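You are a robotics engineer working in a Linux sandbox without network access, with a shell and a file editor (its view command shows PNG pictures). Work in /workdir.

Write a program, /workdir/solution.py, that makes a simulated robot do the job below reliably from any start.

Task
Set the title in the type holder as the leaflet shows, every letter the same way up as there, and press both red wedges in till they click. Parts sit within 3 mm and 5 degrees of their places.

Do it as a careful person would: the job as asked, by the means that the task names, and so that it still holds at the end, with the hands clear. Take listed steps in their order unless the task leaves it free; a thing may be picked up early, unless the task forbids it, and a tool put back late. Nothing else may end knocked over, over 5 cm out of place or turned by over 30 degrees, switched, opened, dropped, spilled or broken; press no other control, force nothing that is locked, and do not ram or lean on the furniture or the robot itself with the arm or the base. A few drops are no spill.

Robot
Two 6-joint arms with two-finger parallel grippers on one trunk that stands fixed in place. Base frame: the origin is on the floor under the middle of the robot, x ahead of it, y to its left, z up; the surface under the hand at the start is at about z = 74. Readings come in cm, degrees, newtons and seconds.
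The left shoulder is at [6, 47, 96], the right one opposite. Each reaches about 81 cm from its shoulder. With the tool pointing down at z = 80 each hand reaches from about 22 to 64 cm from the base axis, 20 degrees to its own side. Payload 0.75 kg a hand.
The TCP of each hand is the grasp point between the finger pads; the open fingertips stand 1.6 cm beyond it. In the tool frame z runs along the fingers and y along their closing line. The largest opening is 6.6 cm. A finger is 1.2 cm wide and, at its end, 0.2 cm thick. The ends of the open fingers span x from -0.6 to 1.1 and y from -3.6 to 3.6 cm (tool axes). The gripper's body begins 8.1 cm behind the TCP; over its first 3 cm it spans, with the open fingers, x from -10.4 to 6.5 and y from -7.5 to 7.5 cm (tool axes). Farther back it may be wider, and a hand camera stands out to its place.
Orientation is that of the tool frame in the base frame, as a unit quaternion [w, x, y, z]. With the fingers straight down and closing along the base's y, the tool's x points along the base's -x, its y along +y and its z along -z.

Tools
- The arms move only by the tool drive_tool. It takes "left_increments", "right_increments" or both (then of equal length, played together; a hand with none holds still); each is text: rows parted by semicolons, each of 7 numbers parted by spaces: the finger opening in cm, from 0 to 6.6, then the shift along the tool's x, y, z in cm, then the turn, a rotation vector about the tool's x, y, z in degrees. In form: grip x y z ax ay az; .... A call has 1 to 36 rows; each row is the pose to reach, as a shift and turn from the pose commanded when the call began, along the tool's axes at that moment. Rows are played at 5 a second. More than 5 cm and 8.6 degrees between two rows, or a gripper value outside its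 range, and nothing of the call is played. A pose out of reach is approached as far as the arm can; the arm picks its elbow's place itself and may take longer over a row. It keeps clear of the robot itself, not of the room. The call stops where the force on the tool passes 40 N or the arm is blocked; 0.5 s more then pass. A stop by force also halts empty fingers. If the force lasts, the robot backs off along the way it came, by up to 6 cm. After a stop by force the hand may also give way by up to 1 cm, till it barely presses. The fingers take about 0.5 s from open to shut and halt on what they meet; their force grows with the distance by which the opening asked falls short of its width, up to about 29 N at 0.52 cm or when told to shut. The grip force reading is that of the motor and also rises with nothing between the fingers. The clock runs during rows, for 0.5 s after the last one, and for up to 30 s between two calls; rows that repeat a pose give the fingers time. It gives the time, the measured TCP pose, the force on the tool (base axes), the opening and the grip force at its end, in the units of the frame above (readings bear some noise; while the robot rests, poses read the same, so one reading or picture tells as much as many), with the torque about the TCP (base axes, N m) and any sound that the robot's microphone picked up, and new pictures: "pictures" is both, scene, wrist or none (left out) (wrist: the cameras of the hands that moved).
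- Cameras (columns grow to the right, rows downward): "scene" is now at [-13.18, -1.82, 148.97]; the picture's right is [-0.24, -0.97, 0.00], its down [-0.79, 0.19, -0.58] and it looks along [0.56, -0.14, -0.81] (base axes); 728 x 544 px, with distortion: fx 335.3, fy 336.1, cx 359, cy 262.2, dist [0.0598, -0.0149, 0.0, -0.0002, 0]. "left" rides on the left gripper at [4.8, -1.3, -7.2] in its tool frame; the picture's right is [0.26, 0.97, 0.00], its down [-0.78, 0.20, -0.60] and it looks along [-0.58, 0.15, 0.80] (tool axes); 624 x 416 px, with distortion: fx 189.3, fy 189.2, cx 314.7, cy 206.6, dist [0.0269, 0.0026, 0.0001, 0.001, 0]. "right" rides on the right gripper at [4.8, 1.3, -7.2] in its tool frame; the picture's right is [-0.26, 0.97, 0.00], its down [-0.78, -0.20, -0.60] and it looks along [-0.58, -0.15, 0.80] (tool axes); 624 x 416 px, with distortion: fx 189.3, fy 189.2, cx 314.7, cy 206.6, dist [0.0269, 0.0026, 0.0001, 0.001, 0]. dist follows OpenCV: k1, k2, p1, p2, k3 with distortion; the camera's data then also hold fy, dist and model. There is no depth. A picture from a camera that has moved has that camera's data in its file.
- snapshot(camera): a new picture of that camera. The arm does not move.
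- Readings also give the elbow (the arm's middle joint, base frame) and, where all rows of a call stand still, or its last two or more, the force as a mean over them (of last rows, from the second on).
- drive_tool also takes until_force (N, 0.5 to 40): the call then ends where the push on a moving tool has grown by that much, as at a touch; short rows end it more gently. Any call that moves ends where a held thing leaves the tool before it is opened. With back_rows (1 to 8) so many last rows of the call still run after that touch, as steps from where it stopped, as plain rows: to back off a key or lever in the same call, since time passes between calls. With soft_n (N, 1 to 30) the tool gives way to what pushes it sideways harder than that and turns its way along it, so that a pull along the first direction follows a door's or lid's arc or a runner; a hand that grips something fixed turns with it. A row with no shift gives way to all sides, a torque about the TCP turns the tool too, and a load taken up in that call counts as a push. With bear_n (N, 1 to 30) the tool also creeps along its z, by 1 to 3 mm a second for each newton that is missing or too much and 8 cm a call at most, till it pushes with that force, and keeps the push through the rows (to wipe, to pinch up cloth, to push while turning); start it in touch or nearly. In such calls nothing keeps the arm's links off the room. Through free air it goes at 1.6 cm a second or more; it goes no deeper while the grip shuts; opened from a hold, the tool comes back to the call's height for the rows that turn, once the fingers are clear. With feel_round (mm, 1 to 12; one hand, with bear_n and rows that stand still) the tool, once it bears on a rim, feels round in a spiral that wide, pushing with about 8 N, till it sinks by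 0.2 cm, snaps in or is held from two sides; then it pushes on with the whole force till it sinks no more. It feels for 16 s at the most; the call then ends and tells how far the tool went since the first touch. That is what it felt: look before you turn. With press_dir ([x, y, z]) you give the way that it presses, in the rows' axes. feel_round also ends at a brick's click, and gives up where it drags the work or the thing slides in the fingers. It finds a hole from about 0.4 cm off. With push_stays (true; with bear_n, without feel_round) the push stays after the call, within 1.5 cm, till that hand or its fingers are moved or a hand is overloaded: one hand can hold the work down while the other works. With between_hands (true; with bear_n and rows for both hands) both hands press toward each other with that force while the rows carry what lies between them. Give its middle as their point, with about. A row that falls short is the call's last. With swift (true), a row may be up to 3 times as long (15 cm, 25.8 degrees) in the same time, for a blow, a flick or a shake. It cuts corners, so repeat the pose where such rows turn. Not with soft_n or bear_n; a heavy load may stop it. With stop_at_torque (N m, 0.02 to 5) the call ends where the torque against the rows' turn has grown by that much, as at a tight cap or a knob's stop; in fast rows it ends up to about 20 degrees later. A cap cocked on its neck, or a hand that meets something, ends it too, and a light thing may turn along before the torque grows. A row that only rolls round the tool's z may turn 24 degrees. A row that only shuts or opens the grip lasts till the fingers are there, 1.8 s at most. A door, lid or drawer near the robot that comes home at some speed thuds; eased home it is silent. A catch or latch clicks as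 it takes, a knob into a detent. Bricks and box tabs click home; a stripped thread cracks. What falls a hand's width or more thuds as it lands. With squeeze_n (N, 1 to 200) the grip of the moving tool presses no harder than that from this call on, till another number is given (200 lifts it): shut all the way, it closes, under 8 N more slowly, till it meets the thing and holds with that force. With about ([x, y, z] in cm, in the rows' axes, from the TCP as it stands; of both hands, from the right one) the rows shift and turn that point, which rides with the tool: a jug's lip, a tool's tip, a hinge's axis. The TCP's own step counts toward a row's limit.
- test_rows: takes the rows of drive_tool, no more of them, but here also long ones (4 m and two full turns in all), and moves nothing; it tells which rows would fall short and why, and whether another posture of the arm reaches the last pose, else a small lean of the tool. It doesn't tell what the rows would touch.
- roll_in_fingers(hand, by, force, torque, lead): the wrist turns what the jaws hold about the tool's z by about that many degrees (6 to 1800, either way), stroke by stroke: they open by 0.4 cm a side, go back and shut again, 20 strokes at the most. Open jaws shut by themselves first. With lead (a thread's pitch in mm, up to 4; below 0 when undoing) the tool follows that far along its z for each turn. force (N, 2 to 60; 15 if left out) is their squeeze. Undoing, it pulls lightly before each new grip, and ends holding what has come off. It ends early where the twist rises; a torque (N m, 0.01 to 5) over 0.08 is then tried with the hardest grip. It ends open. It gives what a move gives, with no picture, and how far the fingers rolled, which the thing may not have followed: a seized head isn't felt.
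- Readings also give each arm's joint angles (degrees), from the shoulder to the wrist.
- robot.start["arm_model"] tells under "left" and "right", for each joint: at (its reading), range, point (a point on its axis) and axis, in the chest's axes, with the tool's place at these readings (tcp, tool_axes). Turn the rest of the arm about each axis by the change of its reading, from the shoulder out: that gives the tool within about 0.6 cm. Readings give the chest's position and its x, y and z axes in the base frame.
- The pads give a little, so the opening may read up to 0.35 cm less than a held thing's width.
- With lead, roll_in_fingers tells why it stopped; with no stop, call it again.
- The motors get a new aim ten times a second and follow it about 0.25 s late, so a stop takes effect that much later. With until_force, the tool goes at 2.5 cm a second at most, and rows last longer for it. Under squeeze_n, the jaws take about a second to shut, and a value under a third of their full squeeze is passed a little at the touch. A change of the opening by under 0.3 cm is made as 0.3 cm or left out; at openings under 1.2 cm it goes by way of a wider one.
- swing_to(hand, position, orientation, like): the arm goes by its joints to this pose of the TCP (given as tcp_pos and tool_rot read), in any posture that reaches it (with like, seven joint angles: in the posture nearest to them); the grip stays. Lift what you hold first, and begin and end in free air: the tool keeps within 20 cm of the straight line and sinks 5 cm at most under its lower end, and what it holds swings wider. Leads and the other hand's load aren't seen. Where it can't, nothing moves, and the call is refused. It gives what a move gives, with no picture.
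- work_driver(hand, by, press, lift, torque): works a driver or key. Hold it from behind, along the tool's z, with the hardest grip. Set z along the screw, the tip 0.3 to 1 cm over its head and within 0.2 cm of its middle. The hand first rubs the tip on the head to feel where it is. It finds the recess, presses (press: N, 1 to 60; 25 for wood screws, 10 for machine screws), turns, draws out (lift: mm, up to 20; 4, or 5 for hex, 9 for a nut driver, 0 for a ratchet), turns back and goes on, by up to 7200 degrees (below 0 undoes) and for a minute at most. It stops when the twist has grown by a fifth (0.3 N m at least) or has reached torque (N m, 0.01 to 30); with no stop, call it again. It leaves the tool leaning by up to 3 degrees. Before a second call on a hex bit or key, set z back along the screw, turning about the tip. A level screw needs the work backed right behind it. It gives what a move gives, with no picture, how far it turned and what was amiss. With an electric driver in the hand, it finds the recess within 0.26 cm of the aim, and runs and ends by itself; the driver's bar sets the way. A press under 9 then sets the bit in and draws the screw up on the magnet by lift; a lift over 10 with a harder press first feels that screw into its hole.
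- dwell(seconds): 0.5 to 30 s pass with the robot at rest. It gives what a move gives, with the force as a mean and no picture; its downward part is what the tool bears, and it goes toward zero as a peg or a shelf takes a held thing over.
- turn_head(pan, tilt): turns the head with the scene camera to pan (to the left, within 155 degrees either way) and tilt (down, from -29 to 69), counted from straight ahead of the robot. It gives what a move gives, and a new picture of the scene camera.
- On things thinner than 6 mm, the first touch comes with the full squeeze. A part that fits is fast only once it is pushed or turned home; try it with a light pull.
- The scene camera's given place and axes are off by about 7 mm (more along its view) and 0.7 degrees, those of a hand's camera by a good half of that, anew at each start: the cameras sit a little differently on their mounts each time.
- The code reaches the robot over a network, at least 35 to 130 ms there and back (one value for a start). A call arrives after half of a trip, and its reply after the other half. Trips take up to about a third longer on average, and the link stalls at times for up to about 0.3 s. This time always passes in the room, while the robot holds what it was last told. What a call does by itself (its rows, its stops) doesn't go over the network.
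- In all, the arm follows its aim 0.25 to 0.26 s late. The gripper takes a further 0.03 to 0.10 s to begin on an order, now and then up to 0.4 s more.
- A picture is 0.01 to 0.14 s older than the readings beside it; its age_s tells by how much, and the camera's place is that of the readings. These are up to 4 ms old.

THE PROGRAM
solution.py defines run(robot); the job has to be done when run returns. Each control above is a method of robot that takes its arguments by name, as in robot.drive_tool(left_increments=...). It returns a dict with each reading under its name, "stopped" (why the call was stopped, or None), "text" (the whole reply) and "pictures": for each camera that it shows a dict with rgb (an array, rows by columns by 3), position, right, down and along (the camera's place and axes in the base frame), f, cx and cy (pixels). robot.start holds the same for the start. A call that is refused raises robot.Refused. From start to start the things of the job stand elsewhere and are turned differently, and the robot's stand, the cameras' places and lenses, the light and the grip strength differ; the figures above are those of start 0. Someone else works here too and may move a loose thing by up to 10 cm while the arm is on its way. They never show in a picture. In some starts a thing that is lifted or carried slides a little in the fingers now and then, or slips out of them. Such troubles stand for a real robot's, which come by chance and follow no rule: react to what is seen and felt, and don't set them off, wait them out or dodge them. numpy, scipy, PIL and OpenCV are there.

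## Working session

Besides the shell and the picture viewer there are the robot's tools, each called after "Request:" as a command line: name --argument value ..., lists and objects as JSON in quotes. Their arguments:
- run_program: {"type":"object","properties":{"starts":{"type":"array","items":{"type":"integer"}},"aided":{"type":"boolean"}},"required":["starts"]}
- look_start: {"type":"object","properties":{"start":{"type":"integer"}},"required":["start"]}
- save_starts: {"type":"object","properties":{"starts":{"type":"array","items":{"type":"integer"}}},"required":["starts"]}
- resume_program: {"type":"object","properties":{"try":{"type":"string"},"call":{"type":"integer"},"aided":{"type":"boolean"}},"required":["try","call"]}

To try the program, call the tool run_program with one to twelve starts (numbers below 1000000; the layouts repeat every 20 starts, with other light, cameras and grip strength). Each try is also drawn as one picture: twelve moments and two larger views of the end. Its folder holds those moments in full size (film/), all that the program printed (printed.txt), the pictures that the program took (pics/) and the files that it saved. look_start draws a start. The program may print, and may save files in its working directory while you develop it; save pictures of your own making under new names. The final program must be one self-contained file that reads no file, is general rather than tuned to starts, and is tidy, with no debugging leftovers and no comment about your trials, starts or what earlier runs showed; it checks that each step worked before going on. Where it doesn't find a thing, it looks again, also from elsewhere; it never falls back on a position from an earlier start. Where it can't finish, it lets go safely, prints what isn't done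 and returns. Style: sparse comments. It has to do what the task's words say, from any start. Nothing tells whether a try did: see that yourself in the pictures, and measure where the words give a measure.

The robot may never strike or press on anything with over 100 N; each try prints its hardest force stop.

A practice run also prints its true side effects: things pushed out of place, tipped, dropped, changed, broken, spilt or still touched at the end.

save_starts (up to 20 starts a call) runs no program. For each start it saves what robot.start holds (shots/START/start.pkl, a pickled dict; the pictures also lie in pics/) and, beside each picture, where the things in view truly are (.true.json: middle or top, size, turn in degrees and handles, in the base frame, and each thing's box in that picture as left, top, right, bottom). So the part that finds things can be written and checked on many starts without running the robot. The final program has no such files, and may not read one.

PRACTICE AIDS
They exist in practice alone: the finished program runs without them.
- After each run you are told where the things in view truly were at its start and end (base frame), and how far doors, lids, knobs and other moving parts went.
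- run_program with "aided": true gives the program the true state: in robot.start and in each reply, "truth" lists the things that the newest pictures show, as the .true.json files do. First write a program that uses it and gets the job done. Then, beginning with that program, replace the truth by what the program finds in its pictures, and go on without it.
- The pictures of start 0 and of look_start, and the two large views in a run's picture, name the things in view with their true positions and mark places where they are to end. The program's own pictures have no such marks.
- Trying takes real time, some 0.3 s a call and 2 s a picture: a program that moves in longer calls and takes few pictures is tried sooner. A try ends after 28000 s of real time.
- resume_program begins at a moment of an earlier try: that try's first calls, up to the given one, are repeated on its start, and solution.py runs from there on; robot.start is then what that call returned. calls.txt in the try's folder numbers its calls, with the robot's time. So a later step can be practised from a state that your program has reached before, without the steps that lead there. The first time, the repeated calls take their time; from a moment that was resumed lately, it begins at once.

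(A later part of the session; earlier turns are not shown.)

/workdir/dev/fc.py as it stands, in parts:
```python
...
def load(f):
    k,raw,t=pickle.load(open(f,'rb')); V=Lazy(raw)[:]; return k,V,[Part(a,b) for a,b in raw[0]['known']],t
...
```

Request:
run_program --starts '[120,121,122,123,124,125,126,127,128,129]'

```text
start 120: the program ran to its end; ended at 676 s after 343 calls; force stops 0; side effects: none; picture: runs/031_start120/film.png
truly, at the start (base frame, cm): brass letter middle [35.1, -27.0, 76.0], turned -79.0 degrees; brass letter middle [47.5, 19.2, 76.0], turned -101.0 degrees; brass letter middle [44.5, -19.1, 76.0], turned 9.0 degrees; brass letter middle [51.2, 12.0, 76.0], turned -110.0 degrees; brass letter middle [40.8, 14.7, 76.0], turned -105.0 degrees; brass letter middle [39.2, -20.1, 76.0], turned -76.0 degrees; type spacer middle [46.0, 13.4, 75.7], turned 169.0 degrees; brass letter middle [34.0, -21.1, 76.0], turned -77.0 degrees; brass letter middle [52.7, 17.8, 76.0], turned -105.0 degrees; brass letter middle [45.6, -25.0, 76.0], turned -74.0 degrees; brass letter middle [40.3, -26.0, 76.0], turned 13.0 degrees; type spacer middle [42.3, 20.5, 75.7], turned -105.0 degrees; locking wedge middle [57.8, 16.5, 76.4], turned -109.0 degrees; locking wedge middle [50.9, -24.0, 76.4], turned -79.0 degrees; type galley middle [42.4, -22.5, 74.4], turned -79.0 degrees; type galley middle [49.3, 15.6, 74.4], turned -105.0 degrees
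truly, at the end (base frame, cm): brass letter middle [52.7, -9.5, 76.1], turned -90.0 degrees; brass letter middle [48.3, -1.6, 76.1], turned -90.0 degrees; brass letter middle [52.7, -5.5, 76.1], turned -90.0 degrees; brass letter middle [52.7, -3.5, 76.1], turned -90.0 degrees; brass letter middle [52.7, -1.8, 76.1], turned -90.0 degrees; brass letter middle [52.7, 0.0, 76.1], turned -90.0 degrees; type spacer middle [48.3, 0.2, 75.8], turned 90.0 degrees; brass letter middle [48.3, -7.9, 76.1], turned -90.0 degrees; brass letter middle [48.3, -5.9, 76.1], turned -90.0 degrees; brass letter middle [48.3, -3.9, 76.1], turned -90.0 degrees; brass letter middle [52.7, -7.6, 76.1], turned -90.0 degrees; type spacer middle [48.3, -9.7, 75.8], turned -90.0 degrees; locking wedge middle [52.7, 1.7, 76.6], turned -90.0 degrees; locking wedge middle [48.3, 1.6, 76.6], turned -91.0 degrees; type galley middle [42.4, -22.5, 74.4], turned -79.0 degrees; guide block middle [53.0, -40.2, 78.3], turned 0.0 degrees
The title is set and both wedges have clicked.

start 121: the program ran to its end; ended at 773 s after 382 calls; force stops 0; side effects: none; picture: runs/031_start121/film.png
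truly, at the start (base frame, cm): brass letter middle [44.7, -28.7, 76.0], turned -92.0 degrees; brass letter middle [36.2, 16.6, 76.0], turned -75.0 degrees; brass letter middle [55.6, -23.1, 76.0], turned -4.0 degrees; brass letter middle [42.7, 11.8, 76.0], turned -84.0 degrees; brass letter middle [32.2, 9.7, 76.0], turned -79.0 degrees; brass letter middle [50.2, -22.9, 76.0], turned -89.0 degrees; type spacer middle [37.4, 10.7, 75.7], turned -165.0 degrees; brass letter middle [44.9, -22.7, 76.0], turned -90.0 degrees; brass letter middle [41.5, 17.6, 76.0], turned -79.0 degrees; brass letter middle [55.4, -29.1, 76.0], turned -87.0 degrees; brass letter middle [50.0, -28.9, 76.0], turned 0.0 degrees; type spacer middle [31.0, 15.6, 75.7], turned -79.0 degrees; locking wedge middle [46.8, 18.7, 76.4], turned -83.0 degrees; locking wedge middle [60.7, -29.3, 76.4], turned -92.0 degrees; type galley middle [39.5, 14.2, 74.4], turned -79.0 degrees; type galley middle [52.8, -26.0, 74.4], turned -92.0 degrees
truly, at the end (base frame, cm): brass letter middle [52.7, -9.5, 76.1], turned -90.0 degrees; brass letter middle [48.3, -1.6, 76.1], turned -90.0 degrees; brass letter middle [52.7, -5.5, 76.1], turned -90.0 degrees; brass letter middle [52.7, -3.5, 76.1], turned -90.0 degrees; brass letter middle [52.7, -1.8, 76.1], turned -90.0 degrees; brass letter middle [52.7, -0.1, 76.1], turned -90.0 degrees; type spacer middle [48.3, -9.7, 75.8], turned -90.0 degrees; brass letter middle [48.3, -7.9, 76.1], turned -90.0 degrees; brass letter middle [48.3, -5.9, 76.1], turned -90.0 degrees; brass letter middle [48.3, -3.9, 76.1], turned -90.0 degrees; brass letter middle [52.7, -7.6, 76.1], turned -90.0 degrees; type spacer middle [48.3, 0.1, 75.8], turned 89.0 degrees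; locking wedge middle [52.7, 1.7, 76.6], turned -90.0 degrees; locking wedge middle [48.3, 1.7, 76.6], turned -91.0 degrees; type galley middle [39.5, 14.2, 74.4], turned -79.0 degrees; guide block middle [53.0, -40.2, 78.3], turned 0.0 degrees
The title is set and both wedges have clicked.

start 122: the program ran to its end; ended at 880 s after 407 calls; force stops 0; side effects: none; picture: runs/031_start122/film.png
truly, at the start (base frame, cm): brass letter middle [40.3, -20.7, 76.0], turned -120.0 degrees; brass letter middle [53.9, 22.9, 76.0], turned -118.0 degrees; brass letter middle [52.5, -20.9, 76.0], turned -32.0 degrees; brass letter middle [55.3, 14.9, 76.0], turned -127.0 degrees; brass letter middle [46.2, 20.5, 76.0], turned -122.0 degrees; brass letter middle [47.9, -18.2, 76.0], turned -117.0 degrees; type spacer middle [50.7, 17.7, 75.7], turned 152.0 degrees; brass letter middle [43.3, -15.5, 76.0], turned -118.0 degrees; brass letter middle [58.5, 20.0, 76.0], turned -122.0 degrees; brass letter middle [49.5, -26.1, 76.0], turned -115.0 degrees; brass letter middle [44.8, -23.4, 76.0], turned -28.0 degrees; type spacer middle [49.3, 25.6, 75.7], turned -122.0 degrees; locking wedge middle [63.0, 17.3, 76.4], turned -126.0 degrees; locking wedge middle [54.0, -28.8, 76.4], turned -120.0 degrees; type galley middle [54.6, 18.9, 74.4], turned -122.0 degrees; type galley middle [48.7, -22.1, 74.4], turned -120.0 degrees
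truly, at the end (base frame, cm): brass letter middle [52.7, -9.5, 76.1], turned -90.0 degrees; brass letter middle [48.3, -1.6, 76.1], turned -90.0 degrees; brass letter middle [52.7, -5.5, 76.1], turned -90.0 degrees; brass letter middle [52.7, -3.5, 76.1], turned -90.0 degrees; brass letter middle [52.7, -1.8, 76.1], turned -90.0 degrees; brass letter middle [52.7, -0.1, 76.1], turned -90.0 degrees; type spacer middle [48.3, 0.2, 75.8], turned -89.0 degrees; brass letter middle [48.3, -7.9, 76.1], turned -90.0 degrees; brass letter middle [48.3, -5.9, 76.1], turned -90.0 degrees; brass letter middle [48.3, -3.9, 76.1], turned -90.0 degrees; brass letter middle [52.7, -7.6, 76.1], turned -90.0 degrees; type spacer middle [48.3, -9.7, 75.8], turned -90.0 degrees; locking wedge middle [48.3, 1.7, 76.6], turned -90.0 degrees; locking wedge middle [52.7, 1.7, 76.6], turned -90.0 degrees; guide block middle [53.0, -40.2, 78.3], turned 0.0 degrees; type galley middle [48.7, -22.1, 74.4], turned -120.0 degrees
The title is set and both wedges have clicked.

start 123: the program ran to its end; ended at 694 s after 350 calls; force stops 0; side effects: none; picture: runs/031_start123/film.png
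truly, at the start (base frame, cm): brass letter middle [41.7, -27.6, 76.0], turned -73.0 degrees; brass letter middle [39.9, 14.6, 76.0], turned -75.0 degrees; brass letter middle [50.1, -18.7, 76.0], turned 15.0 degrees; brass letter middle [46.3, 9.8, 76.0], turned -84.0 degrees; brass letter middle [35.8, 7.7, 76.0], turned -79.0 degrees; brass letter middle [45.0, -20.3, 76.0], turned -70.0 degrees; type spacer middle [41.0, 8.7, 75.7], turned -165.0 degrees; brass letter middle [39.9, -21.8, 76.0], turned -71.0 degrees; brass letter middle [45.2, 15.7, 76.0], turned -79.0 degrees; brass letter middle [51.9, -24.4, 76.0], turned -68.0 degrees; brass letter middle [46.7, -26.0, 76.0], turned 19.0 degrees; type spacer middle [34.7, 13.6, 75.7], turned -79.0 degrees; locking wedge middle [50.3, 16.7, 76.4], turned -83.0 degrees; locking wedge middle [57.0, -22.9, 76.4], turned -73.0 degrees; type galley middle [48.4, -22.4, 74.4], turned -73.0 degrees; type galley middle [43.1, 12.2, 74.4], turned -79.0 degrees
truly, at the end (base frame, cm): brass letter middle [52.7, -9.5, 76.1], turned -90.0 degrees; brass letter middle [48.3, -1.6, 76.1], turned -90.0 degrees; brass letter middle [52.7, -5.5, 76.1], turned -90.0 degrees; brass letter middle [52.7, -3.5, 76.1], turned -90.0 degrees; brass letter middle [52.7, -1.8, 76.1], turned -90.0 degrees; brass letter middle [52.7, -0.1, 76.1], turned -89.0 degrees; type spacer middle [48.3, -9.7, 75.8], turned -90.0 degrees; brass letter middle [48.3, -7.9, 76.1], turned -90.0 degrees; brass letter middle [48.3, -5.9, 76.1], turned -90.0 degrees; brass letter middle [48.3, -3.9, 76.1], turned -90.0 degrees; brass letter middle [52.7, -7.6, 76.1], turned -90.0 degrees; type spacer middle [48.3, 0.1, 75.8], turned 90.0 degrees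; locking wedge middle [52.7, 1.7, 76.6], turned -91.0 degrees; locking wedge middle [48.3, 1.7, 76.6], turned -90.0 degrees; type galley middle [43.1, 12.2, 74.4], turned -79.0 degrees; guide block middle [53.0, -40.2, 78.3], turned 0.0 degrees
The title is set and both wedges have clicked.

start 124: the program ran to its end; ended at 716 s after 364 calls; force stops 0; side effects: none; picture: runs/031_start124/film.png
truly, at the start (base frame, cm): brass letter middle [32.7, -21.0, 76.0], turned -118.0 degrees; brass letter middle [50.6, 18.2, 76.0], turned -78.0 degrees; brass letter middle [45.0, -20.7, 76.0], turned -30.0 degrees; brass letter middle [56.7, 13.0, 76.0], turned -87.0 degrees; brass letter middle [46.1, 11.6, 76.0], turned -82.0 degrees; brass letter middle [40.2, -18.2, 76.0], turned -115.0 degrees; type spacer middle [51.4, 12.3, 75.7], turned -168.0 degrees; brass letter middle [35.6, -15.7, 76.0], turned -116.0 degrees; brass letter middle [55.9, 18.9, 76.0], turned -82.0 degrees; brass letter middle [42.2, -26.0, 76.0], turned -113.0 degrees; brass letter middle [37.4, -23.5, 76.0], turned -26.0 degrees; type spacer middle [45.3, 17.5, 75.7], turned -82.0 degrees; locking wedge middle [61.2, 19.7, 76.4], turned -86.0 degrees; locking wedge middle [46.9, -28.5, 76.4], turned -118.0 degrees; type galley middle [41.2, -22.1, 74.4], turned -118.0 degrees; type galley middle [53.7, 15.6, 74.4], turned -82.0 degrees
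truly, at the end (base frame, cm): brass letter middle [52.7, -9.5, 76.1], turned -90.0 degrees; brass letter middle [48.3, -1.6, 76.1], turned -90.0 degrees; brass letter middle [52.7, -5.5, 76.1], turned -90.0 degrees; brass letter middle [52.7, -3.5, 76.1], turned -91.0 degrees; brass letter middle [52.7, -1.8, 76.1], turned -90.0 degrees; brass letter middle [52.7, -0.1, 76.1], turned -90.0 degrees; type spacer middle [48.3, 0.1, 75.8], turned 90.0 degrees; brass letter middle [48.3, -3.9, 76.1], turned -90.0 degrees; brass letter middle [48.3, -5.9, 76.1], turned -90.0 degrees; brass letter middle [48.3, -7.9, 76.1], turned -90.0 degrees; brass letter middle [52.7, -7.6, 76.1], turned -90.0 degrees; type spacer middle [48.3, -9.7, 75.8], turned -90.0 degrees; locking wedge middle [52.7, 1.7, 76.6], turned -90.0 degrees; locking wedge middle [48.3, 1.7, 76.6], turned 90.0 degrees; type galley middle [41.2, -22.1, 74.4], turned -118.0 degrees; guide block middle [53.0, -40.2, 78.3], turned 0.0 degrees
The title is set and both wedges have clicked.

start 125: the program ran to its end; ended at 693 s after 342 calls; force stops 0; side effects: none; picture: runs/031_start125/film.png
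truly, at the start (base frame, cm): brass letter middle [37.4, -21.5, 76.0], turned -112.0 degrees; brass letter middle [43.1, 17.7, 76.0], turned -81.0 degrees; brass letter middle [49.6, -20.0, 76.0], turned -24.0 degrees; brass letter middle [49.0, 12.2, 76.0], turned -90.0 degrees; brass letter middle [38.3, 11.3, 76.0], turned -85.0 degrees; brass letter middle [44.6, -18.0, 76.0], turned -109.0 degrees; type spacer middle [43.6, 11.8, 75.7], turned -171.0 degrees; brass letter middle [39.7, -15.9, 76.0], turned -110.0 degrees; brass letter middle [48.5, 18.2, 76.0], turned -85.0 degrees; brass letter middle [47.3, -25.6, 76.0], turned -107.0 degrees; brass letter middle [42.3, -23.5, 76.0], turned -20.0 degrees; type spacer middle [37.8, 17.3, 75.7], turned -85.0 degrees; locking wedge middle [53.7, 18.7, 76.4], turned -89.0 degrees; locking wedge middle [52.2, -27.6, 76.4], turned -112.0 degrees; type galley middle [45.9, -21.8, 74.4], turned -112.0 degrees; guide block middle [53.0, -40.2, 78.3], turned 0.0 degrees
truly, at the end (base frame, cm): brass letter middle [52.7, -9.5, 76.1], turned -90.0 degrees; brass letter middle [48.3, -1.6, 76.1], turned -90.0 degrees; brass letter middle [52.7, -5.5, 76.1], turned -90.0 degrees; brass letter middle [52.7, -3.5, 76.1], turned -90.0 degrees; brass letter middle [52.7, -1.8, 76.1], turned -90.0 degrees; brass letter middle [52.7, -0.1, 76.1], turned -90.0 degrees; type spacer middle [48.3, -9.7, 75.8], turned -90.0 degrees; brass letter middle [48.3, -7.9, 76.1], turned -90.0 degrees; brass letter middle [48.3, -5.9, 76.1], turned -90.0 degrees; brass letter middle [48.3, -3.9, 76.1], turned -90.0 degrees; brass letter middle [52.7, -7.6, 76.1], turned -90.0 degrees; type spacer middle [48.3, 0.1, 75.8], turned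 -90.0 degrees; locking wedge middle [52.7, 1.7, 76.6], turned -90.0 degrees; locking wedge middle [48.3, 1.7, 76.6], turned -91.0 degrees; type galley middle [46.0, 15.0, 74.4], turned -85.0 degrees; type galley middle [45.9, -21.7, 74.4], turned -112.0 degrees
The title is set and both wedges have clicked.

start 126: the program ran to its end; ended at 889 s after 420 calls; force stops 0; side effects: none; picture: runs/031_start126/film.png
truly, at the start (base frame, cm): brass letter middle [47.7, -27.2, 76.0], turned -74.0 degrees; brass letter middle [46.8, 15.8, 76.0], turned -93.0 degrees; brass letter middle [56.4, -18.5, 76.0], turned 14.0 degrees; brass letter middle [51.4, 9.2, 76.0], turned -102.0 degrees; brass letter middle [40.8, 10.5, 76.0], turned -97.0 degrees; brass letter middle [51.2, -20.0, 76.0], turned -71.0 degrees; type spacer middle [46.1, 9.8, 75.7], turned 177.0 degrees; brass letter middle [46.1, -21.4, 76.0], turned -72.0 degrees; brass letter middle [52.1, 15.1, 76.0], turned -97.0 degrees; brass letter middle [58.0, -24.3, 76.0], turned -69.0 degrees; brass letter middle [52.8, -25.8, 76.0], turned 18.0 degrees; type spacer middle [41.5, 16.4, 75.7], turned -97.0 degrees; locking wedge middle [57.4, 14.5, 76.4], turned -101.0 degrees; locking wedge middle [63.1, -22.9, 76.4], turned -74.0 degrees; type galley middle [49.1, 12.5, 74.4], turned -97.0 degrees; type galley middle [54.6, -22.1, 74.4], turned -74.0 degrees
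truly, at the end (base frame, cm): brass letter middle [52.7, -9.5, 76.1], turned -90.0 degrees; brass letter middle [48.3, -1.6, 76.1], turned -90.0 degrees; brass letter middle [52.7, -5.5, 76.1], turned -90.0 degrees; brass letter middle [52.7, -3.5, 76.1], turned -90.0 degrees; brass letter middle [52.7, -1.8, 76.1], turned -90.0 degrees; brass letter middle [52.7, -0.1, 76.1], turned -90.0 degrees; type spacer middle [48.3, 0.2, 75.8], turned 90.0 degrees; brass letter middle [48.3, -7.9, 76.1], turned -90.0 degrees; brass letter middle [48.3, -5.9, 76.1], turned -90.0 degrees; brass letter middle [48.3, -3.9, 76.1], turned -90.0 degrees; brass letter middle [52.7, -7.6, 76.1], turned -90.0 degrees; type spacer middle [48.3, -9.7, 75.8], turned -90.0 degrees; locking wedge middle [52.7, 1.7, 76.6], turned -90.0 degrees; locking wedge middle [48.3, 1.7, 76.6], turned -90.0 degrees; guide block middle [53.0, -40.2, 78.3], turned 0.0 degrees; type galley middle [49.1, 12.5, 74.4], turned -97.0 degrees
The title is set and both wedges have clicked.

start 127: the program ran to its end; ended at 971 s after 419 calls; force stops 0; side effects: none; picture: runs/031_start127/film.png
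truly, at the start (base frame, cm): brass letter middle [36.2, -25.3, 76.0], turned -81.0 degrees; brass letter middle [43.5, 19.4, 76.0], turned -85.0 degrees; brass letter middle [45.8, -17.6, 76.0], turned 7.0 degrees; brass letter middle [49.0, 13.5, 76.0], turned -94.0 degrees; brass letter middle [38.3, 13.3, 76.0], turned -89.0 degrees; brass letter middle [40.5, -18.5, 76.0], turned -78.0 degrees; type spacer middle [43.6, 13.4, 75.7], turned -175.0 degrees; brass letter middle [35.2, -19.3, 76.0], turned -79.0 degrees; brass letter middle [48.9, 19.5, 76.0], turned -89.0 degrees; brass letter middle [46.8, -23.6, 76.0], turned -76.0 degrees; brass letter middle [41.4, -24.4, 76.0], turned 11.0 degrees; type spacer middle [38.2, 19.3, 75.7], turned -89.0 degrees; locking wedge middle [54.2, 19.7, 76.4], turned -93.0 degrees; locking wedge middle [52.0, -22.7, 76.4], turned -81.0 degrees; type galley middle [43.6, -21.0, 74.4], turned -81.0 degrees; type galley middle [46.2, 16.5, 74.4], turned -89.0 degrees
truly, at the end (base frame, cm): brass letter middle [52.7, -9.5, 76.1], turned -90.0 degrees; brass letter middle [48.3, -1.6, 76.1], turned -90.0 degrees; brass letter middle [52.7, -5.5, 76.1], turned -90.0 degrees; brass letter middle [52.7, -3.5, 76.1], turned -90.0 degrees; brass letter middle [52.7, -1.8, 76.1], turned -90.0 degrees; brass letter middle [52.7, -0.1, 76.1], turned -89.0 degrees; type spacer middle [48.3, 0.1, 75.8], turned 90.0 degrees; brass letter middle [48.3, -7.9, 76.1], turned -90.0 degrees; brass letter middle [48.3, -5.9, 76.1], turned -90.0 degrees; brass letter middle [48.3, -3.9, 76.1], turned -90.0 degrees; brass letter middle [52.7, -7.6, 76.1], turned -90.0 degrees; type spacer middle [48.3, -9.7, 75.8], turned -90.0 degrees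; locking wedge middle [52.7, 1.7, 76.6], turned -90.0 degrees; locking wedge middle [48.3, 1.7, 76.6], turned 91.0 degrees; type galley middle [46.2, 16.5, 74.4], turned -89.0 degrees; type galley middle [43.6, -21.0, 74.4], turned -81.0 degrees
The title is set and both wedges have clicked.

start 128: the program ran to its end; ended at 872 s after 414 calls; force stops 0; side effects: none; picture: runs/031_start128/film.png
truly, at the start (base frame, cm): brass letter middle [36.6, -28.5, 76.0], turned -70.0 degrees; brass letter middle [47.6, 20.5, 76.0], turned -108.0 degrees; brass letter middle [44.6, -19.2, 76.0], turned 18.0 degrees; brass letter middle [50.4, 13.0, 76.0], turned -117.0 degrees; brass letter middle [40.5, 16.9, 76.0], turned -112.0 degrees; brass letter middle [39.5, -21.1, 76.0], turned -67.0 degrees; type spacer middle [45.4, 15.0, 75.7], turned 162.0 degrees; brass letter middle [34.5, -22.9, 76.0], turned -68.0 degrees; brass letter middle [52.6, 18.6, 76.0], turned -112.0 degrees; brass letter middle [46.7, -24.8, 76.0], turned -65.0 degrees; brass letter middle [41.6, -26.7, 76.0], turned 22.0 degrees; type spacer middle [42.7, 22.5, 75.7], turned -112.0 degrees; locking wedge middle [57.5, 16.6, 76.4], turned -116.0 degrees; locking wedge middle [51.6, -22.9, 76.4], turned -70.0 degrees; type galley middle [49.0, 16.8, 74.4], turned -112.0 degrees; type galley middle [43.1, -22.9, 74.4], turned -70.0 degrees
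truly, at the end (base frame, cm): brass letter middle [52.7, -9.5, 76.1], turned -90.0 degrees; brass letter middle [48.3, -1.6, 76.1], turned -89.0 degrees; brass letter middle [52.7, -5.5, 76.1], turned -90.0 degrees; brass letter middle [52.7, -3.5, 76.1], turned -90.0 degrees; brass letter middle [52.7, -1.8, 76.1], turned -90.0 degrees; brass letter middle [52.7, -0.1, 76.1], turned -89.0 degrees; type spacer middle [48.3, 0.2, 75.8], turned 90.0 degrees; brass letter middle [48.3, -7.9, 76.1], turned -90.0 degrees; brass letter middle [48.3, -5.9, 76.1], turned -90.0 degrees; brass letter middle [48.3, -3.9, 76.1], turned -90.0 degrees; brass letter middle [52.7, -7.6, 76.1], turned -90.0 degrees; type spacer middle [48.3, -9.7, 75.8], turned -90.0 degrees; locking wedge middle [48.3, 1.7, 76.6], turned -90.0 degrees; locking wedge middle [52.7, 1.7, 76.6], turned -89.0 degrees; type galley middle [43.1, -22.9, 74.4], turned -70.0 degrees; type galley middle [49.0, 16.8, 74.4], turned -112.0 degrees
The title is set and both wedges have clicked.

start 129: the program ran to its end; ended at 919 s after 434 calls; force stops 0; side effects: none; picture: runs/031_start129/film.png
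truly, at the start (base frame, cm): brass letter middle [47.8, -30.3, 76.0], turned -63.0 degrees; brass letter middle [37.6, 17.0, 76.0], turned -59.0 degrees; brass letter middle [54.5, -20.0, 76.0], turned 25.0 degrees; brass letter middle [45.2, 14.1, 76.0], turned -68.0 degrees; brass letter middle [35.6, 9.3, 76.0], turned -63.0 degrees; brass letter middle [49.7, -22.5, 76.0], turned -60.0 degrees; type spacer middle [40.3, 11.7, 75.7], turned -149.0 degrees; brass letter middle [45.0, -24.9, 76.0], turned -61.0 degrees; brass letter middle [42.4, 19.5, 76.0], turned -63.0 degrees; brass letter middle [57.3, -25.3, 76.0], turned -58.0 degrees; brass letter middle [52.5, -27.8, 76.0], turned 29.0 degrees; type spacer middle [32.9, 14.6, 75.7], turned -63.0 degrees; locking wedge middle [47.2, 21.9, 76.4], turned -67.0 degrees; locking wedge middle [62.0, -22.9, 76.4], turned -63.0 degrees; type galley middle [41.4, 15.6, 74.4], turned -63.0 degrees; type galley middle [53.5, -23.9, 74.4], turned -63.0 degrees
truly, at the end (base frame, cm): brass letter middle [52.7, -9.5, 76.1], turned -90.0 degrees; brass letter middle [48.3, -1.6, 76.1], turned -90.0 degrees; brass letter middle [52.7, -5.5, 76.1], turned -90.0 degrees; brass letter middle [52.7, -3.5, 76.1], turned -90.0 degrees; brass letter middle [52.7, -1.8, 76.1], turned -90.0 degrees; brass letter middle [52.7, -0.1, 76.1], turned -91.0 degrees; type spacer middle [48.3, -9.7, 75.8], turned 90.0 degrees; brass letter middle [48.3, -7.9, 76.1], turned -90.0 degrees; brass letter middle [48.3, -5.9, 76.1], turned -90.0 degrees; brass letter middle [48.3, -3.9, 76.1], turned -90.0 degrees; brass letter middle [52.7, -7.6, 76.1], turned -90.0 degrees; type spacer middle [48.3, 0.2, 75.8], turned 88.0 degrees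; locking wedge middle [52.7, 1.7, 76.6], turned -91.0 degrees; locking wedge middle [48.3, 1.6, 76.6], turned -89.0 degrees; type galley middle [41.4, 15.6, 74.4], turned -63.0 degrees; guide block middle [53.0, -40.2, 78.3], turned 0.0 degrees
The title is set and both wedges have clicked.
```

```bash
cd /workdir; ls runs/031_start129 runs/031_start129/film; ls runs/031_start129/pics | wc -l; ls runs/031_start129/pics | tail -3; cat runs/031_start129/printed.txt | cut -c1-200; sed -n '1,2p;200,202p' runs/031_start129/calls.txt | cut -c1-260; python3 -c "
from PIL import Image; print(Image.open('runs/031_start129/film.png').size)"; ls runs/031_start129/pics/*.json | tail -1 | xargs cat | cut -c1-500
```

```text
runs/031_start129:
calls.txt
film
film.png
pics
printed.txt
solution.py

runs/031_start129/film:
00_0s.png
01_38s.png
02_81s.png
03_106s.png
04_152s.png
05_216s.png
06_297s.png
07_413s.png
08_573s.png
09_674s.png
10_805s.png
11_919s.png
230
471_right.png
486_right.json
486_right.png
The title is set and both wedges have clicked.
1 2.2 s drive_tool
2 3.2 s swing_to
200 409.6 s drive_tool
201 413.4 s drive_tool
202 415.1 s drive_tool
(1280, 1000)
{"position": [48.89, 2.2, 90.18], "right": [0.9684, -0.2348, -0.0843], "down": [-0.2222, -0.9655, 0.1356], "along": [-0.1133, -0.1126, -0.9872], "f": 189.3, "cx": 314.7, "cy": 206.6, "fy": 189.2, "dist": [0.0269, 0.0026, 0.0001, 0.001, 0], "model": "radial", "age_s": 0.127}
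```

```bash
cd /workdir; cmp solution.py runs/031_start129/solution.py && echo same; python3 - <<'EOF'
import glob,cv2,numpy as np,collections
ims=[]
for r in sorted(glob.glob('runs/031_start*')):
    f=sorted(glob.glob(r+'/pics/*.png'),key=lambda p:int(p.split('/')[-1].split('_')[0]))[-1]
    im=cv2.imread(f); h,w=im.shape[:2]
    im=cv2.resize(im[40:300,150:470],None,fx=1.0,fy=1.0); cv2.putText(im,r[-3:],(4,16),0,.55,(0,255,255),2); ims.append(im)
    print(r[-3:],collections.Counter(l.split(' s ',1)[1].strip()[:60] for l in open(r+'/calls.txt')))
ims+=[ims[0]*0]*2
cv2.imwrite('v/a.png',np.vstack([np.hstack(ims[i:i+4]) for i in (0,4,8)]))
EOF
```

```text
same
120 Counter({'drive_tool': 340, 'swing_to': 2, 'turn_head': 1})
121 Counter({'drive_tool': 379, 'swing_to': 2, 'turn_head': 1})
122 Counter({'drive_tool': 404, 'swing_to': 2, 'turn_head': 1})
123 Counter({'drive_tool': 347, 'swing_to': 2, 'turn_head': 1})
124 Counter({'drive_tool': 361, 'swing_to': 2, 'turn_head': 1})
125 Counter({'drive_tool': 339, 'swing_to': 2, 'turn_head': 1})
126 Counter({'drive_tool': 417, 'swing_to': 2, 'turn_head': 1})
127 Counter({'drive_tool': 416, 'swing_to': 2, 'turn_head': 1})
128 Counter({'drive_tool': 411, 'swing_to': 2, 'turn_head': 1})
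129 Counter({'drive_tool': 431, 'swing_to': 2, 'turn_head': 1})
```

View /workdir/v/a.png

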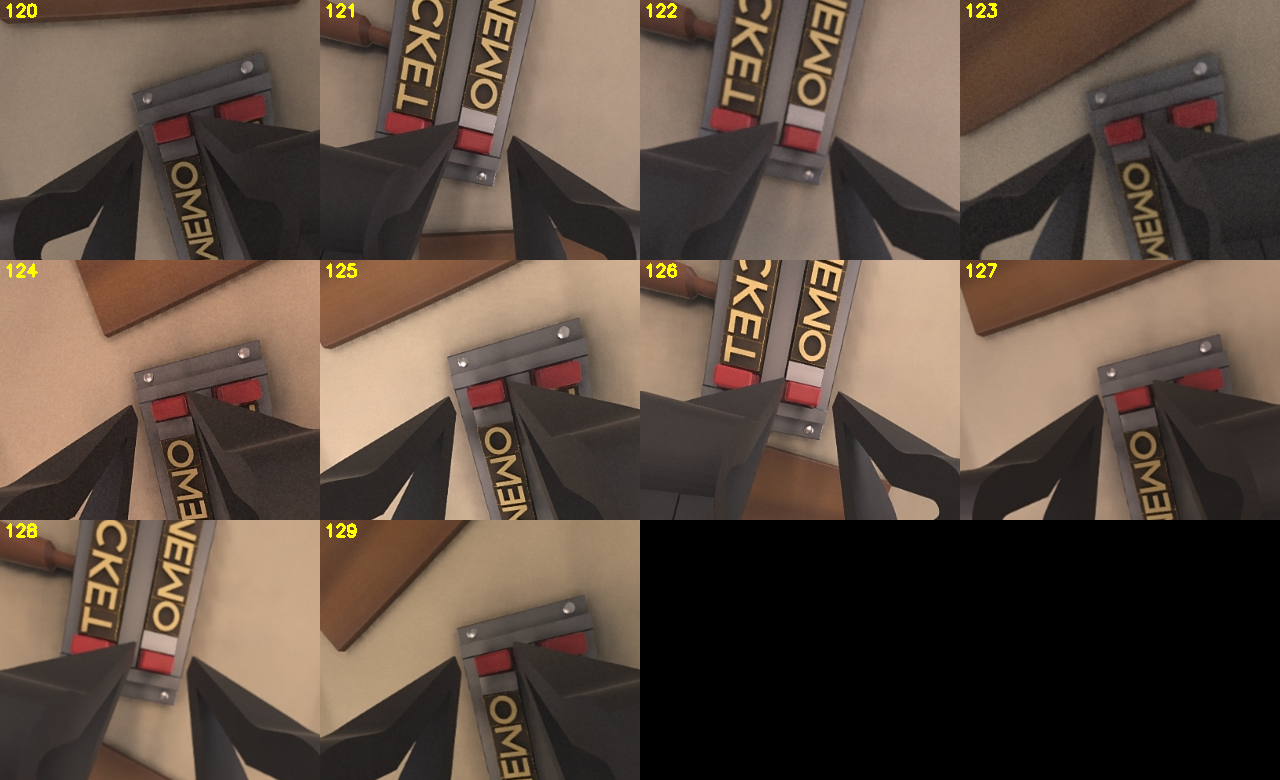

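View /workdir/runs/031_start127/film.png

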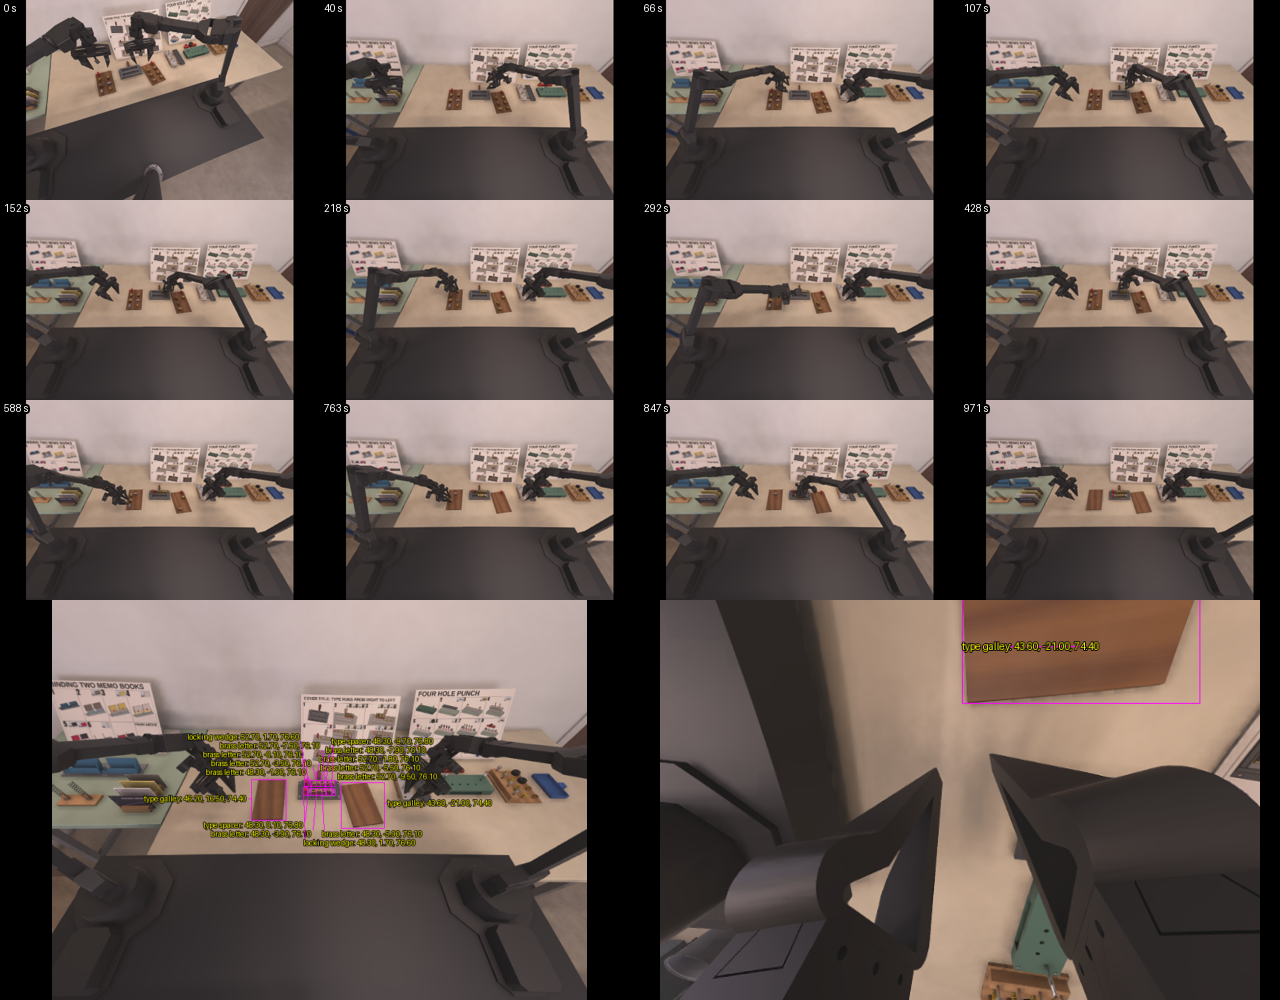

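```bash
cd /workdir; cat > dev/sl.py <<'EOF'
import glob,json,sys,numpy as np
for r in sorted(glob.glob('runs/'+sys.argv[1]+'*')):
    F=sorted(glob.glob(r+'/pics/*.json'),key=lambda p:int(p.split('/')[-1].split('_')[0]))
    F=[f for f in F if 'scene' not in f and 'true' not in f]
    J=[json.load(open(f)) for f in F]; z=np.array([j['position'][2] for j in J]); a=np.array([j['along'][2] for j in J])
    odd=[(F[i].split('/')[-1][:-5],round(z[i],1),round(a[i],2)) for i in range(22,len(F)) if z[i]>93.3 or a[i]>-0.8]
    print(r[-3:],len(F),odd)
EOF
python3 dev/sl.py 026 | cut -c1-230; grep -c "TROUBLE dropped" runs/026*/log.txt | tr '\n' ' ' | sed 's/runs.026_start//g; s/.log.txt//g'; echo; python3 dev/sl.py 031 | cut -c1-330
```

```text
110 93 [('317_left', np.float64(95.2), np.float64(-0.98))]
111 99 [('295_left', np.float64(93.9), np.float64(-0.97))]
112 99 []
113 90 []
114 98 []
115 100 []
116 92 [('043_left', np.float64(94.0), np.float64(-0.97)), ('044_left', np.float64(94.3), np.float64(-0.97))]
117 90 []
118 94 []
119 103 [('429_left', np.float64(94.1), np.float64(-0.97))]
110:1 111:0 112:0 113:0 114:0 115:0 116:0 117:0 118:0 119:0 
120 88 [('155_left', np.float64(93.8), np.float64(-0.97))]
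121 98 []
122 102 []
123 89 [('294_left', np.float64(93.6), np.float64(-0.97))]
124 93 [('077_right', np.float64(94.3), np.float64(-0.97))]
125 88 []
126 110 [('265_right', np.float64(93.6), np.float64(-0.96)), ('267_right', np.float64(88.8), np.float64(-0.8)), ('269_right', np.float64(89.0), np.float64(-0.8)), ('275_left', np.float64(93.9), np.float64(-0.98)), ('430_right', np.float64(87.1), np.float64(-0.57)), ('435_right', np.float64(88.3), np.float64(-0.59)), ('438_right'
127 113 [('125_left', np.float64(95.8), np.float64(-0.97)), ('128_left', np.float64(89.1), np.float64(-0.76)), ('129_left', np.float64(88.0), np.float64(-0.78)), ('135_left', np.float64(87.0), np.float64(-0.76)), ('140_left', np.float64(88.8), np.float64(-0.75)), ('152_left', np.float64(94.5), np.float64(-0.96)), ('154_left', np
128 111 [('134_right', np.float64(93.9), np.float64(-0.97)), ('138_left', np.float64(88.3), np.float64(-0.78)), ('142_left', np.float64(88.5), np.float64(-0.78)), ('169_right', np.float64(94.9), np.float64(-0.97)), ('427_left', np.float64(88.3), np.float64(-0.72)), ('432_left', np.float64(89.2), np.float64(-0.72)), ('434_left', 
129 113 [('090_right', np.float64(87.8), np.float64(-0.8)), ('097_right', np.float64(89.0), np.float64(-0.8)), ('105_right', np.float64(87.4), np.float64(-0.8)), ('411_right', np.float64(85.5), np.float64(-0.57)), ('416_right', np.float64(87.3), np.float64(-0.55)), ('418_right', np.float64(84.5), np.float64(-0.69)), ('423_right'
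```

```bash
cd /workdir; cat > dev/sm.py <<'EOF'
import glob,json,sys,numpy as np,cv2
rows=[]
for r in sorted(glob.glob('runs/031*')):
    F=sorted(glob.glob(r+'/pics/*.json'),key=lambda p:int(p.split('/')[-1].split('_')[0]))
    F=[f for f in F if 'scene' not in f and 'true' not in f]
    J=[json.load(open(f)) for f in F]; z=np.array([j['position'][2] for j in J])
    ev=[i for i in range(22,len(F)) if z[i]>93.3]
    print(r[-3:],[F[i].split('/')[-1][:-5] for i in ev])
    for i in ev:
        row=[]
        for k in (i-2,i-1,i):
            im=cv2.resize(cv2.imread(F[k][:-5]+'.png')[30:330,112:512],(200,150),interpolation=cv2.INTER_AREA)
            cv2.putText(im,r[-3:]+' '+F[k].split('/')[-1][:5],(3,12),0,.4,(0,255,255)); row.append(im)
        rows.append(np.hstack(row+[im[:,:8]*0]))
if len(rows)%2: rows.append(rows[0]*0)
cv2.imwrite('v/a.png',np.vstack([np.hstack(rows[i:i+2]) for i in range(0,len(rows),2)]))
EOF
python3 dev/sm.py
```

```text
120 ['155_left']
121 []
122 []
123 ['294_left']
124 ['077_right']
125 []
126 ['265_right', '275_left']
127 ['125_left', '152_left', '208_left', '381_left']
128 ['134_right', '169_right']
129 ['425_right']
```

View /workdir/v/a.png

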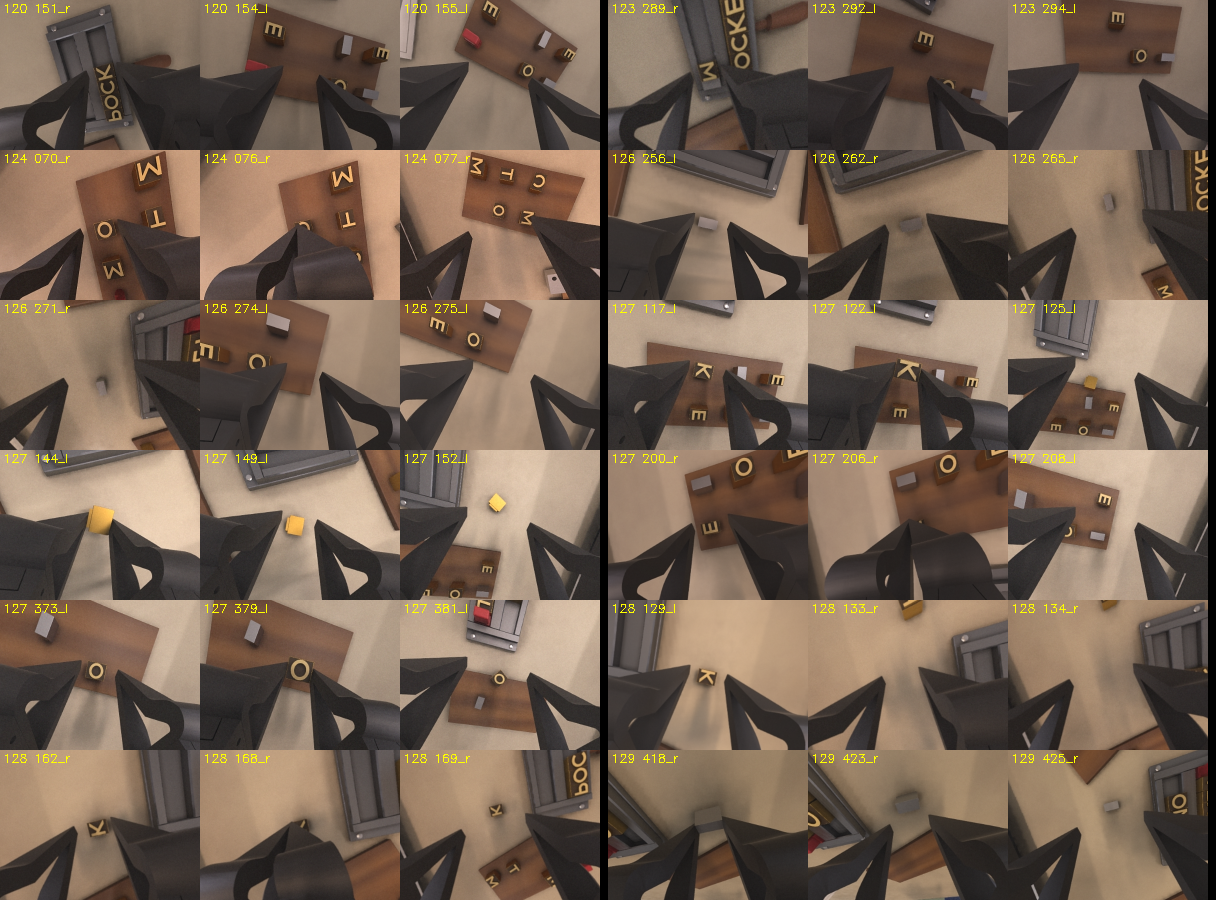

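```bash
cd /workdir; cat > dev/sn.py <<'EOF'
import glob,json,sys,numpy as np,cv2
rows=[]
for r,last in (('126',262),('128',133),('129',411)):
    F=sorted(glob.glob('runs/031_start%s/pics/*.png'%r),key=lambda p:int(p.split('/')[-1].split('_')[0]))
    F=[f for f in F if int(f.split('/')[-1][:3])<=last][-5:]
    row=[]
    for f in F:
        im=cv2.resize(cv2.imread(f)[60:300,152:472],(240,180),interpolation=cv2.INTER_AREA); im=(im*1.25).clip(0,255).astype(np.uint8)
        cv2.putText(im,r+' '+f.split('/')[-1][:5],(3,12),0,.4,(0,255,255)); row.append(im)
    rows.append(np.hstack(row))
cv2.imwrite('v/a.png',np.vstack(rows))
EOF
python3 dev/sn.py
```

```text
(no output)
```

View /workdir/v/a.png

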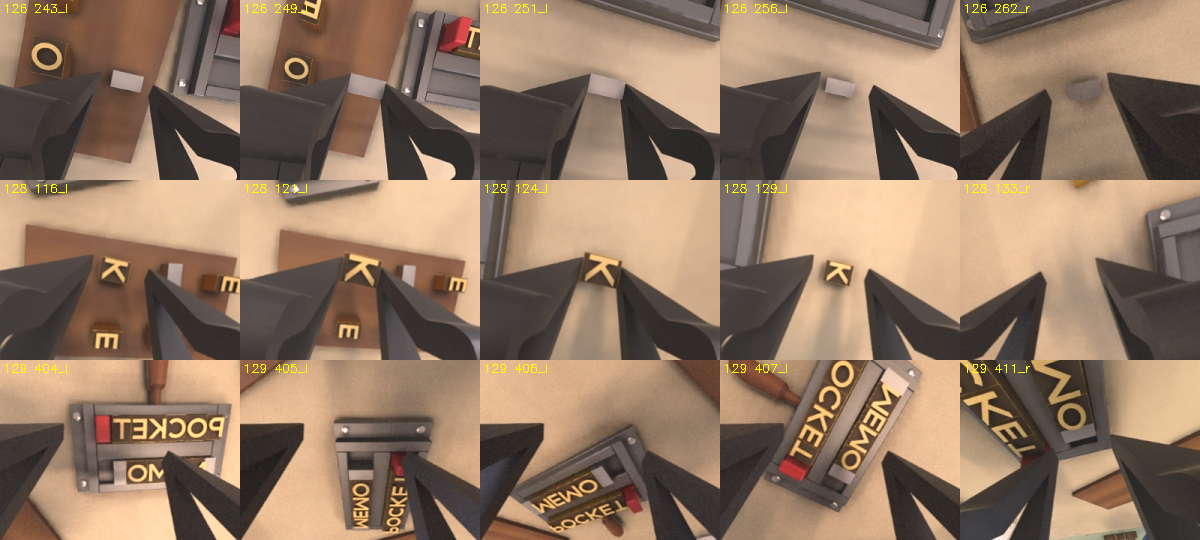

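```bash
cd /workdir; cmp solution.py sol_final1.py && echo unchanged
```

```text
unchanged
```

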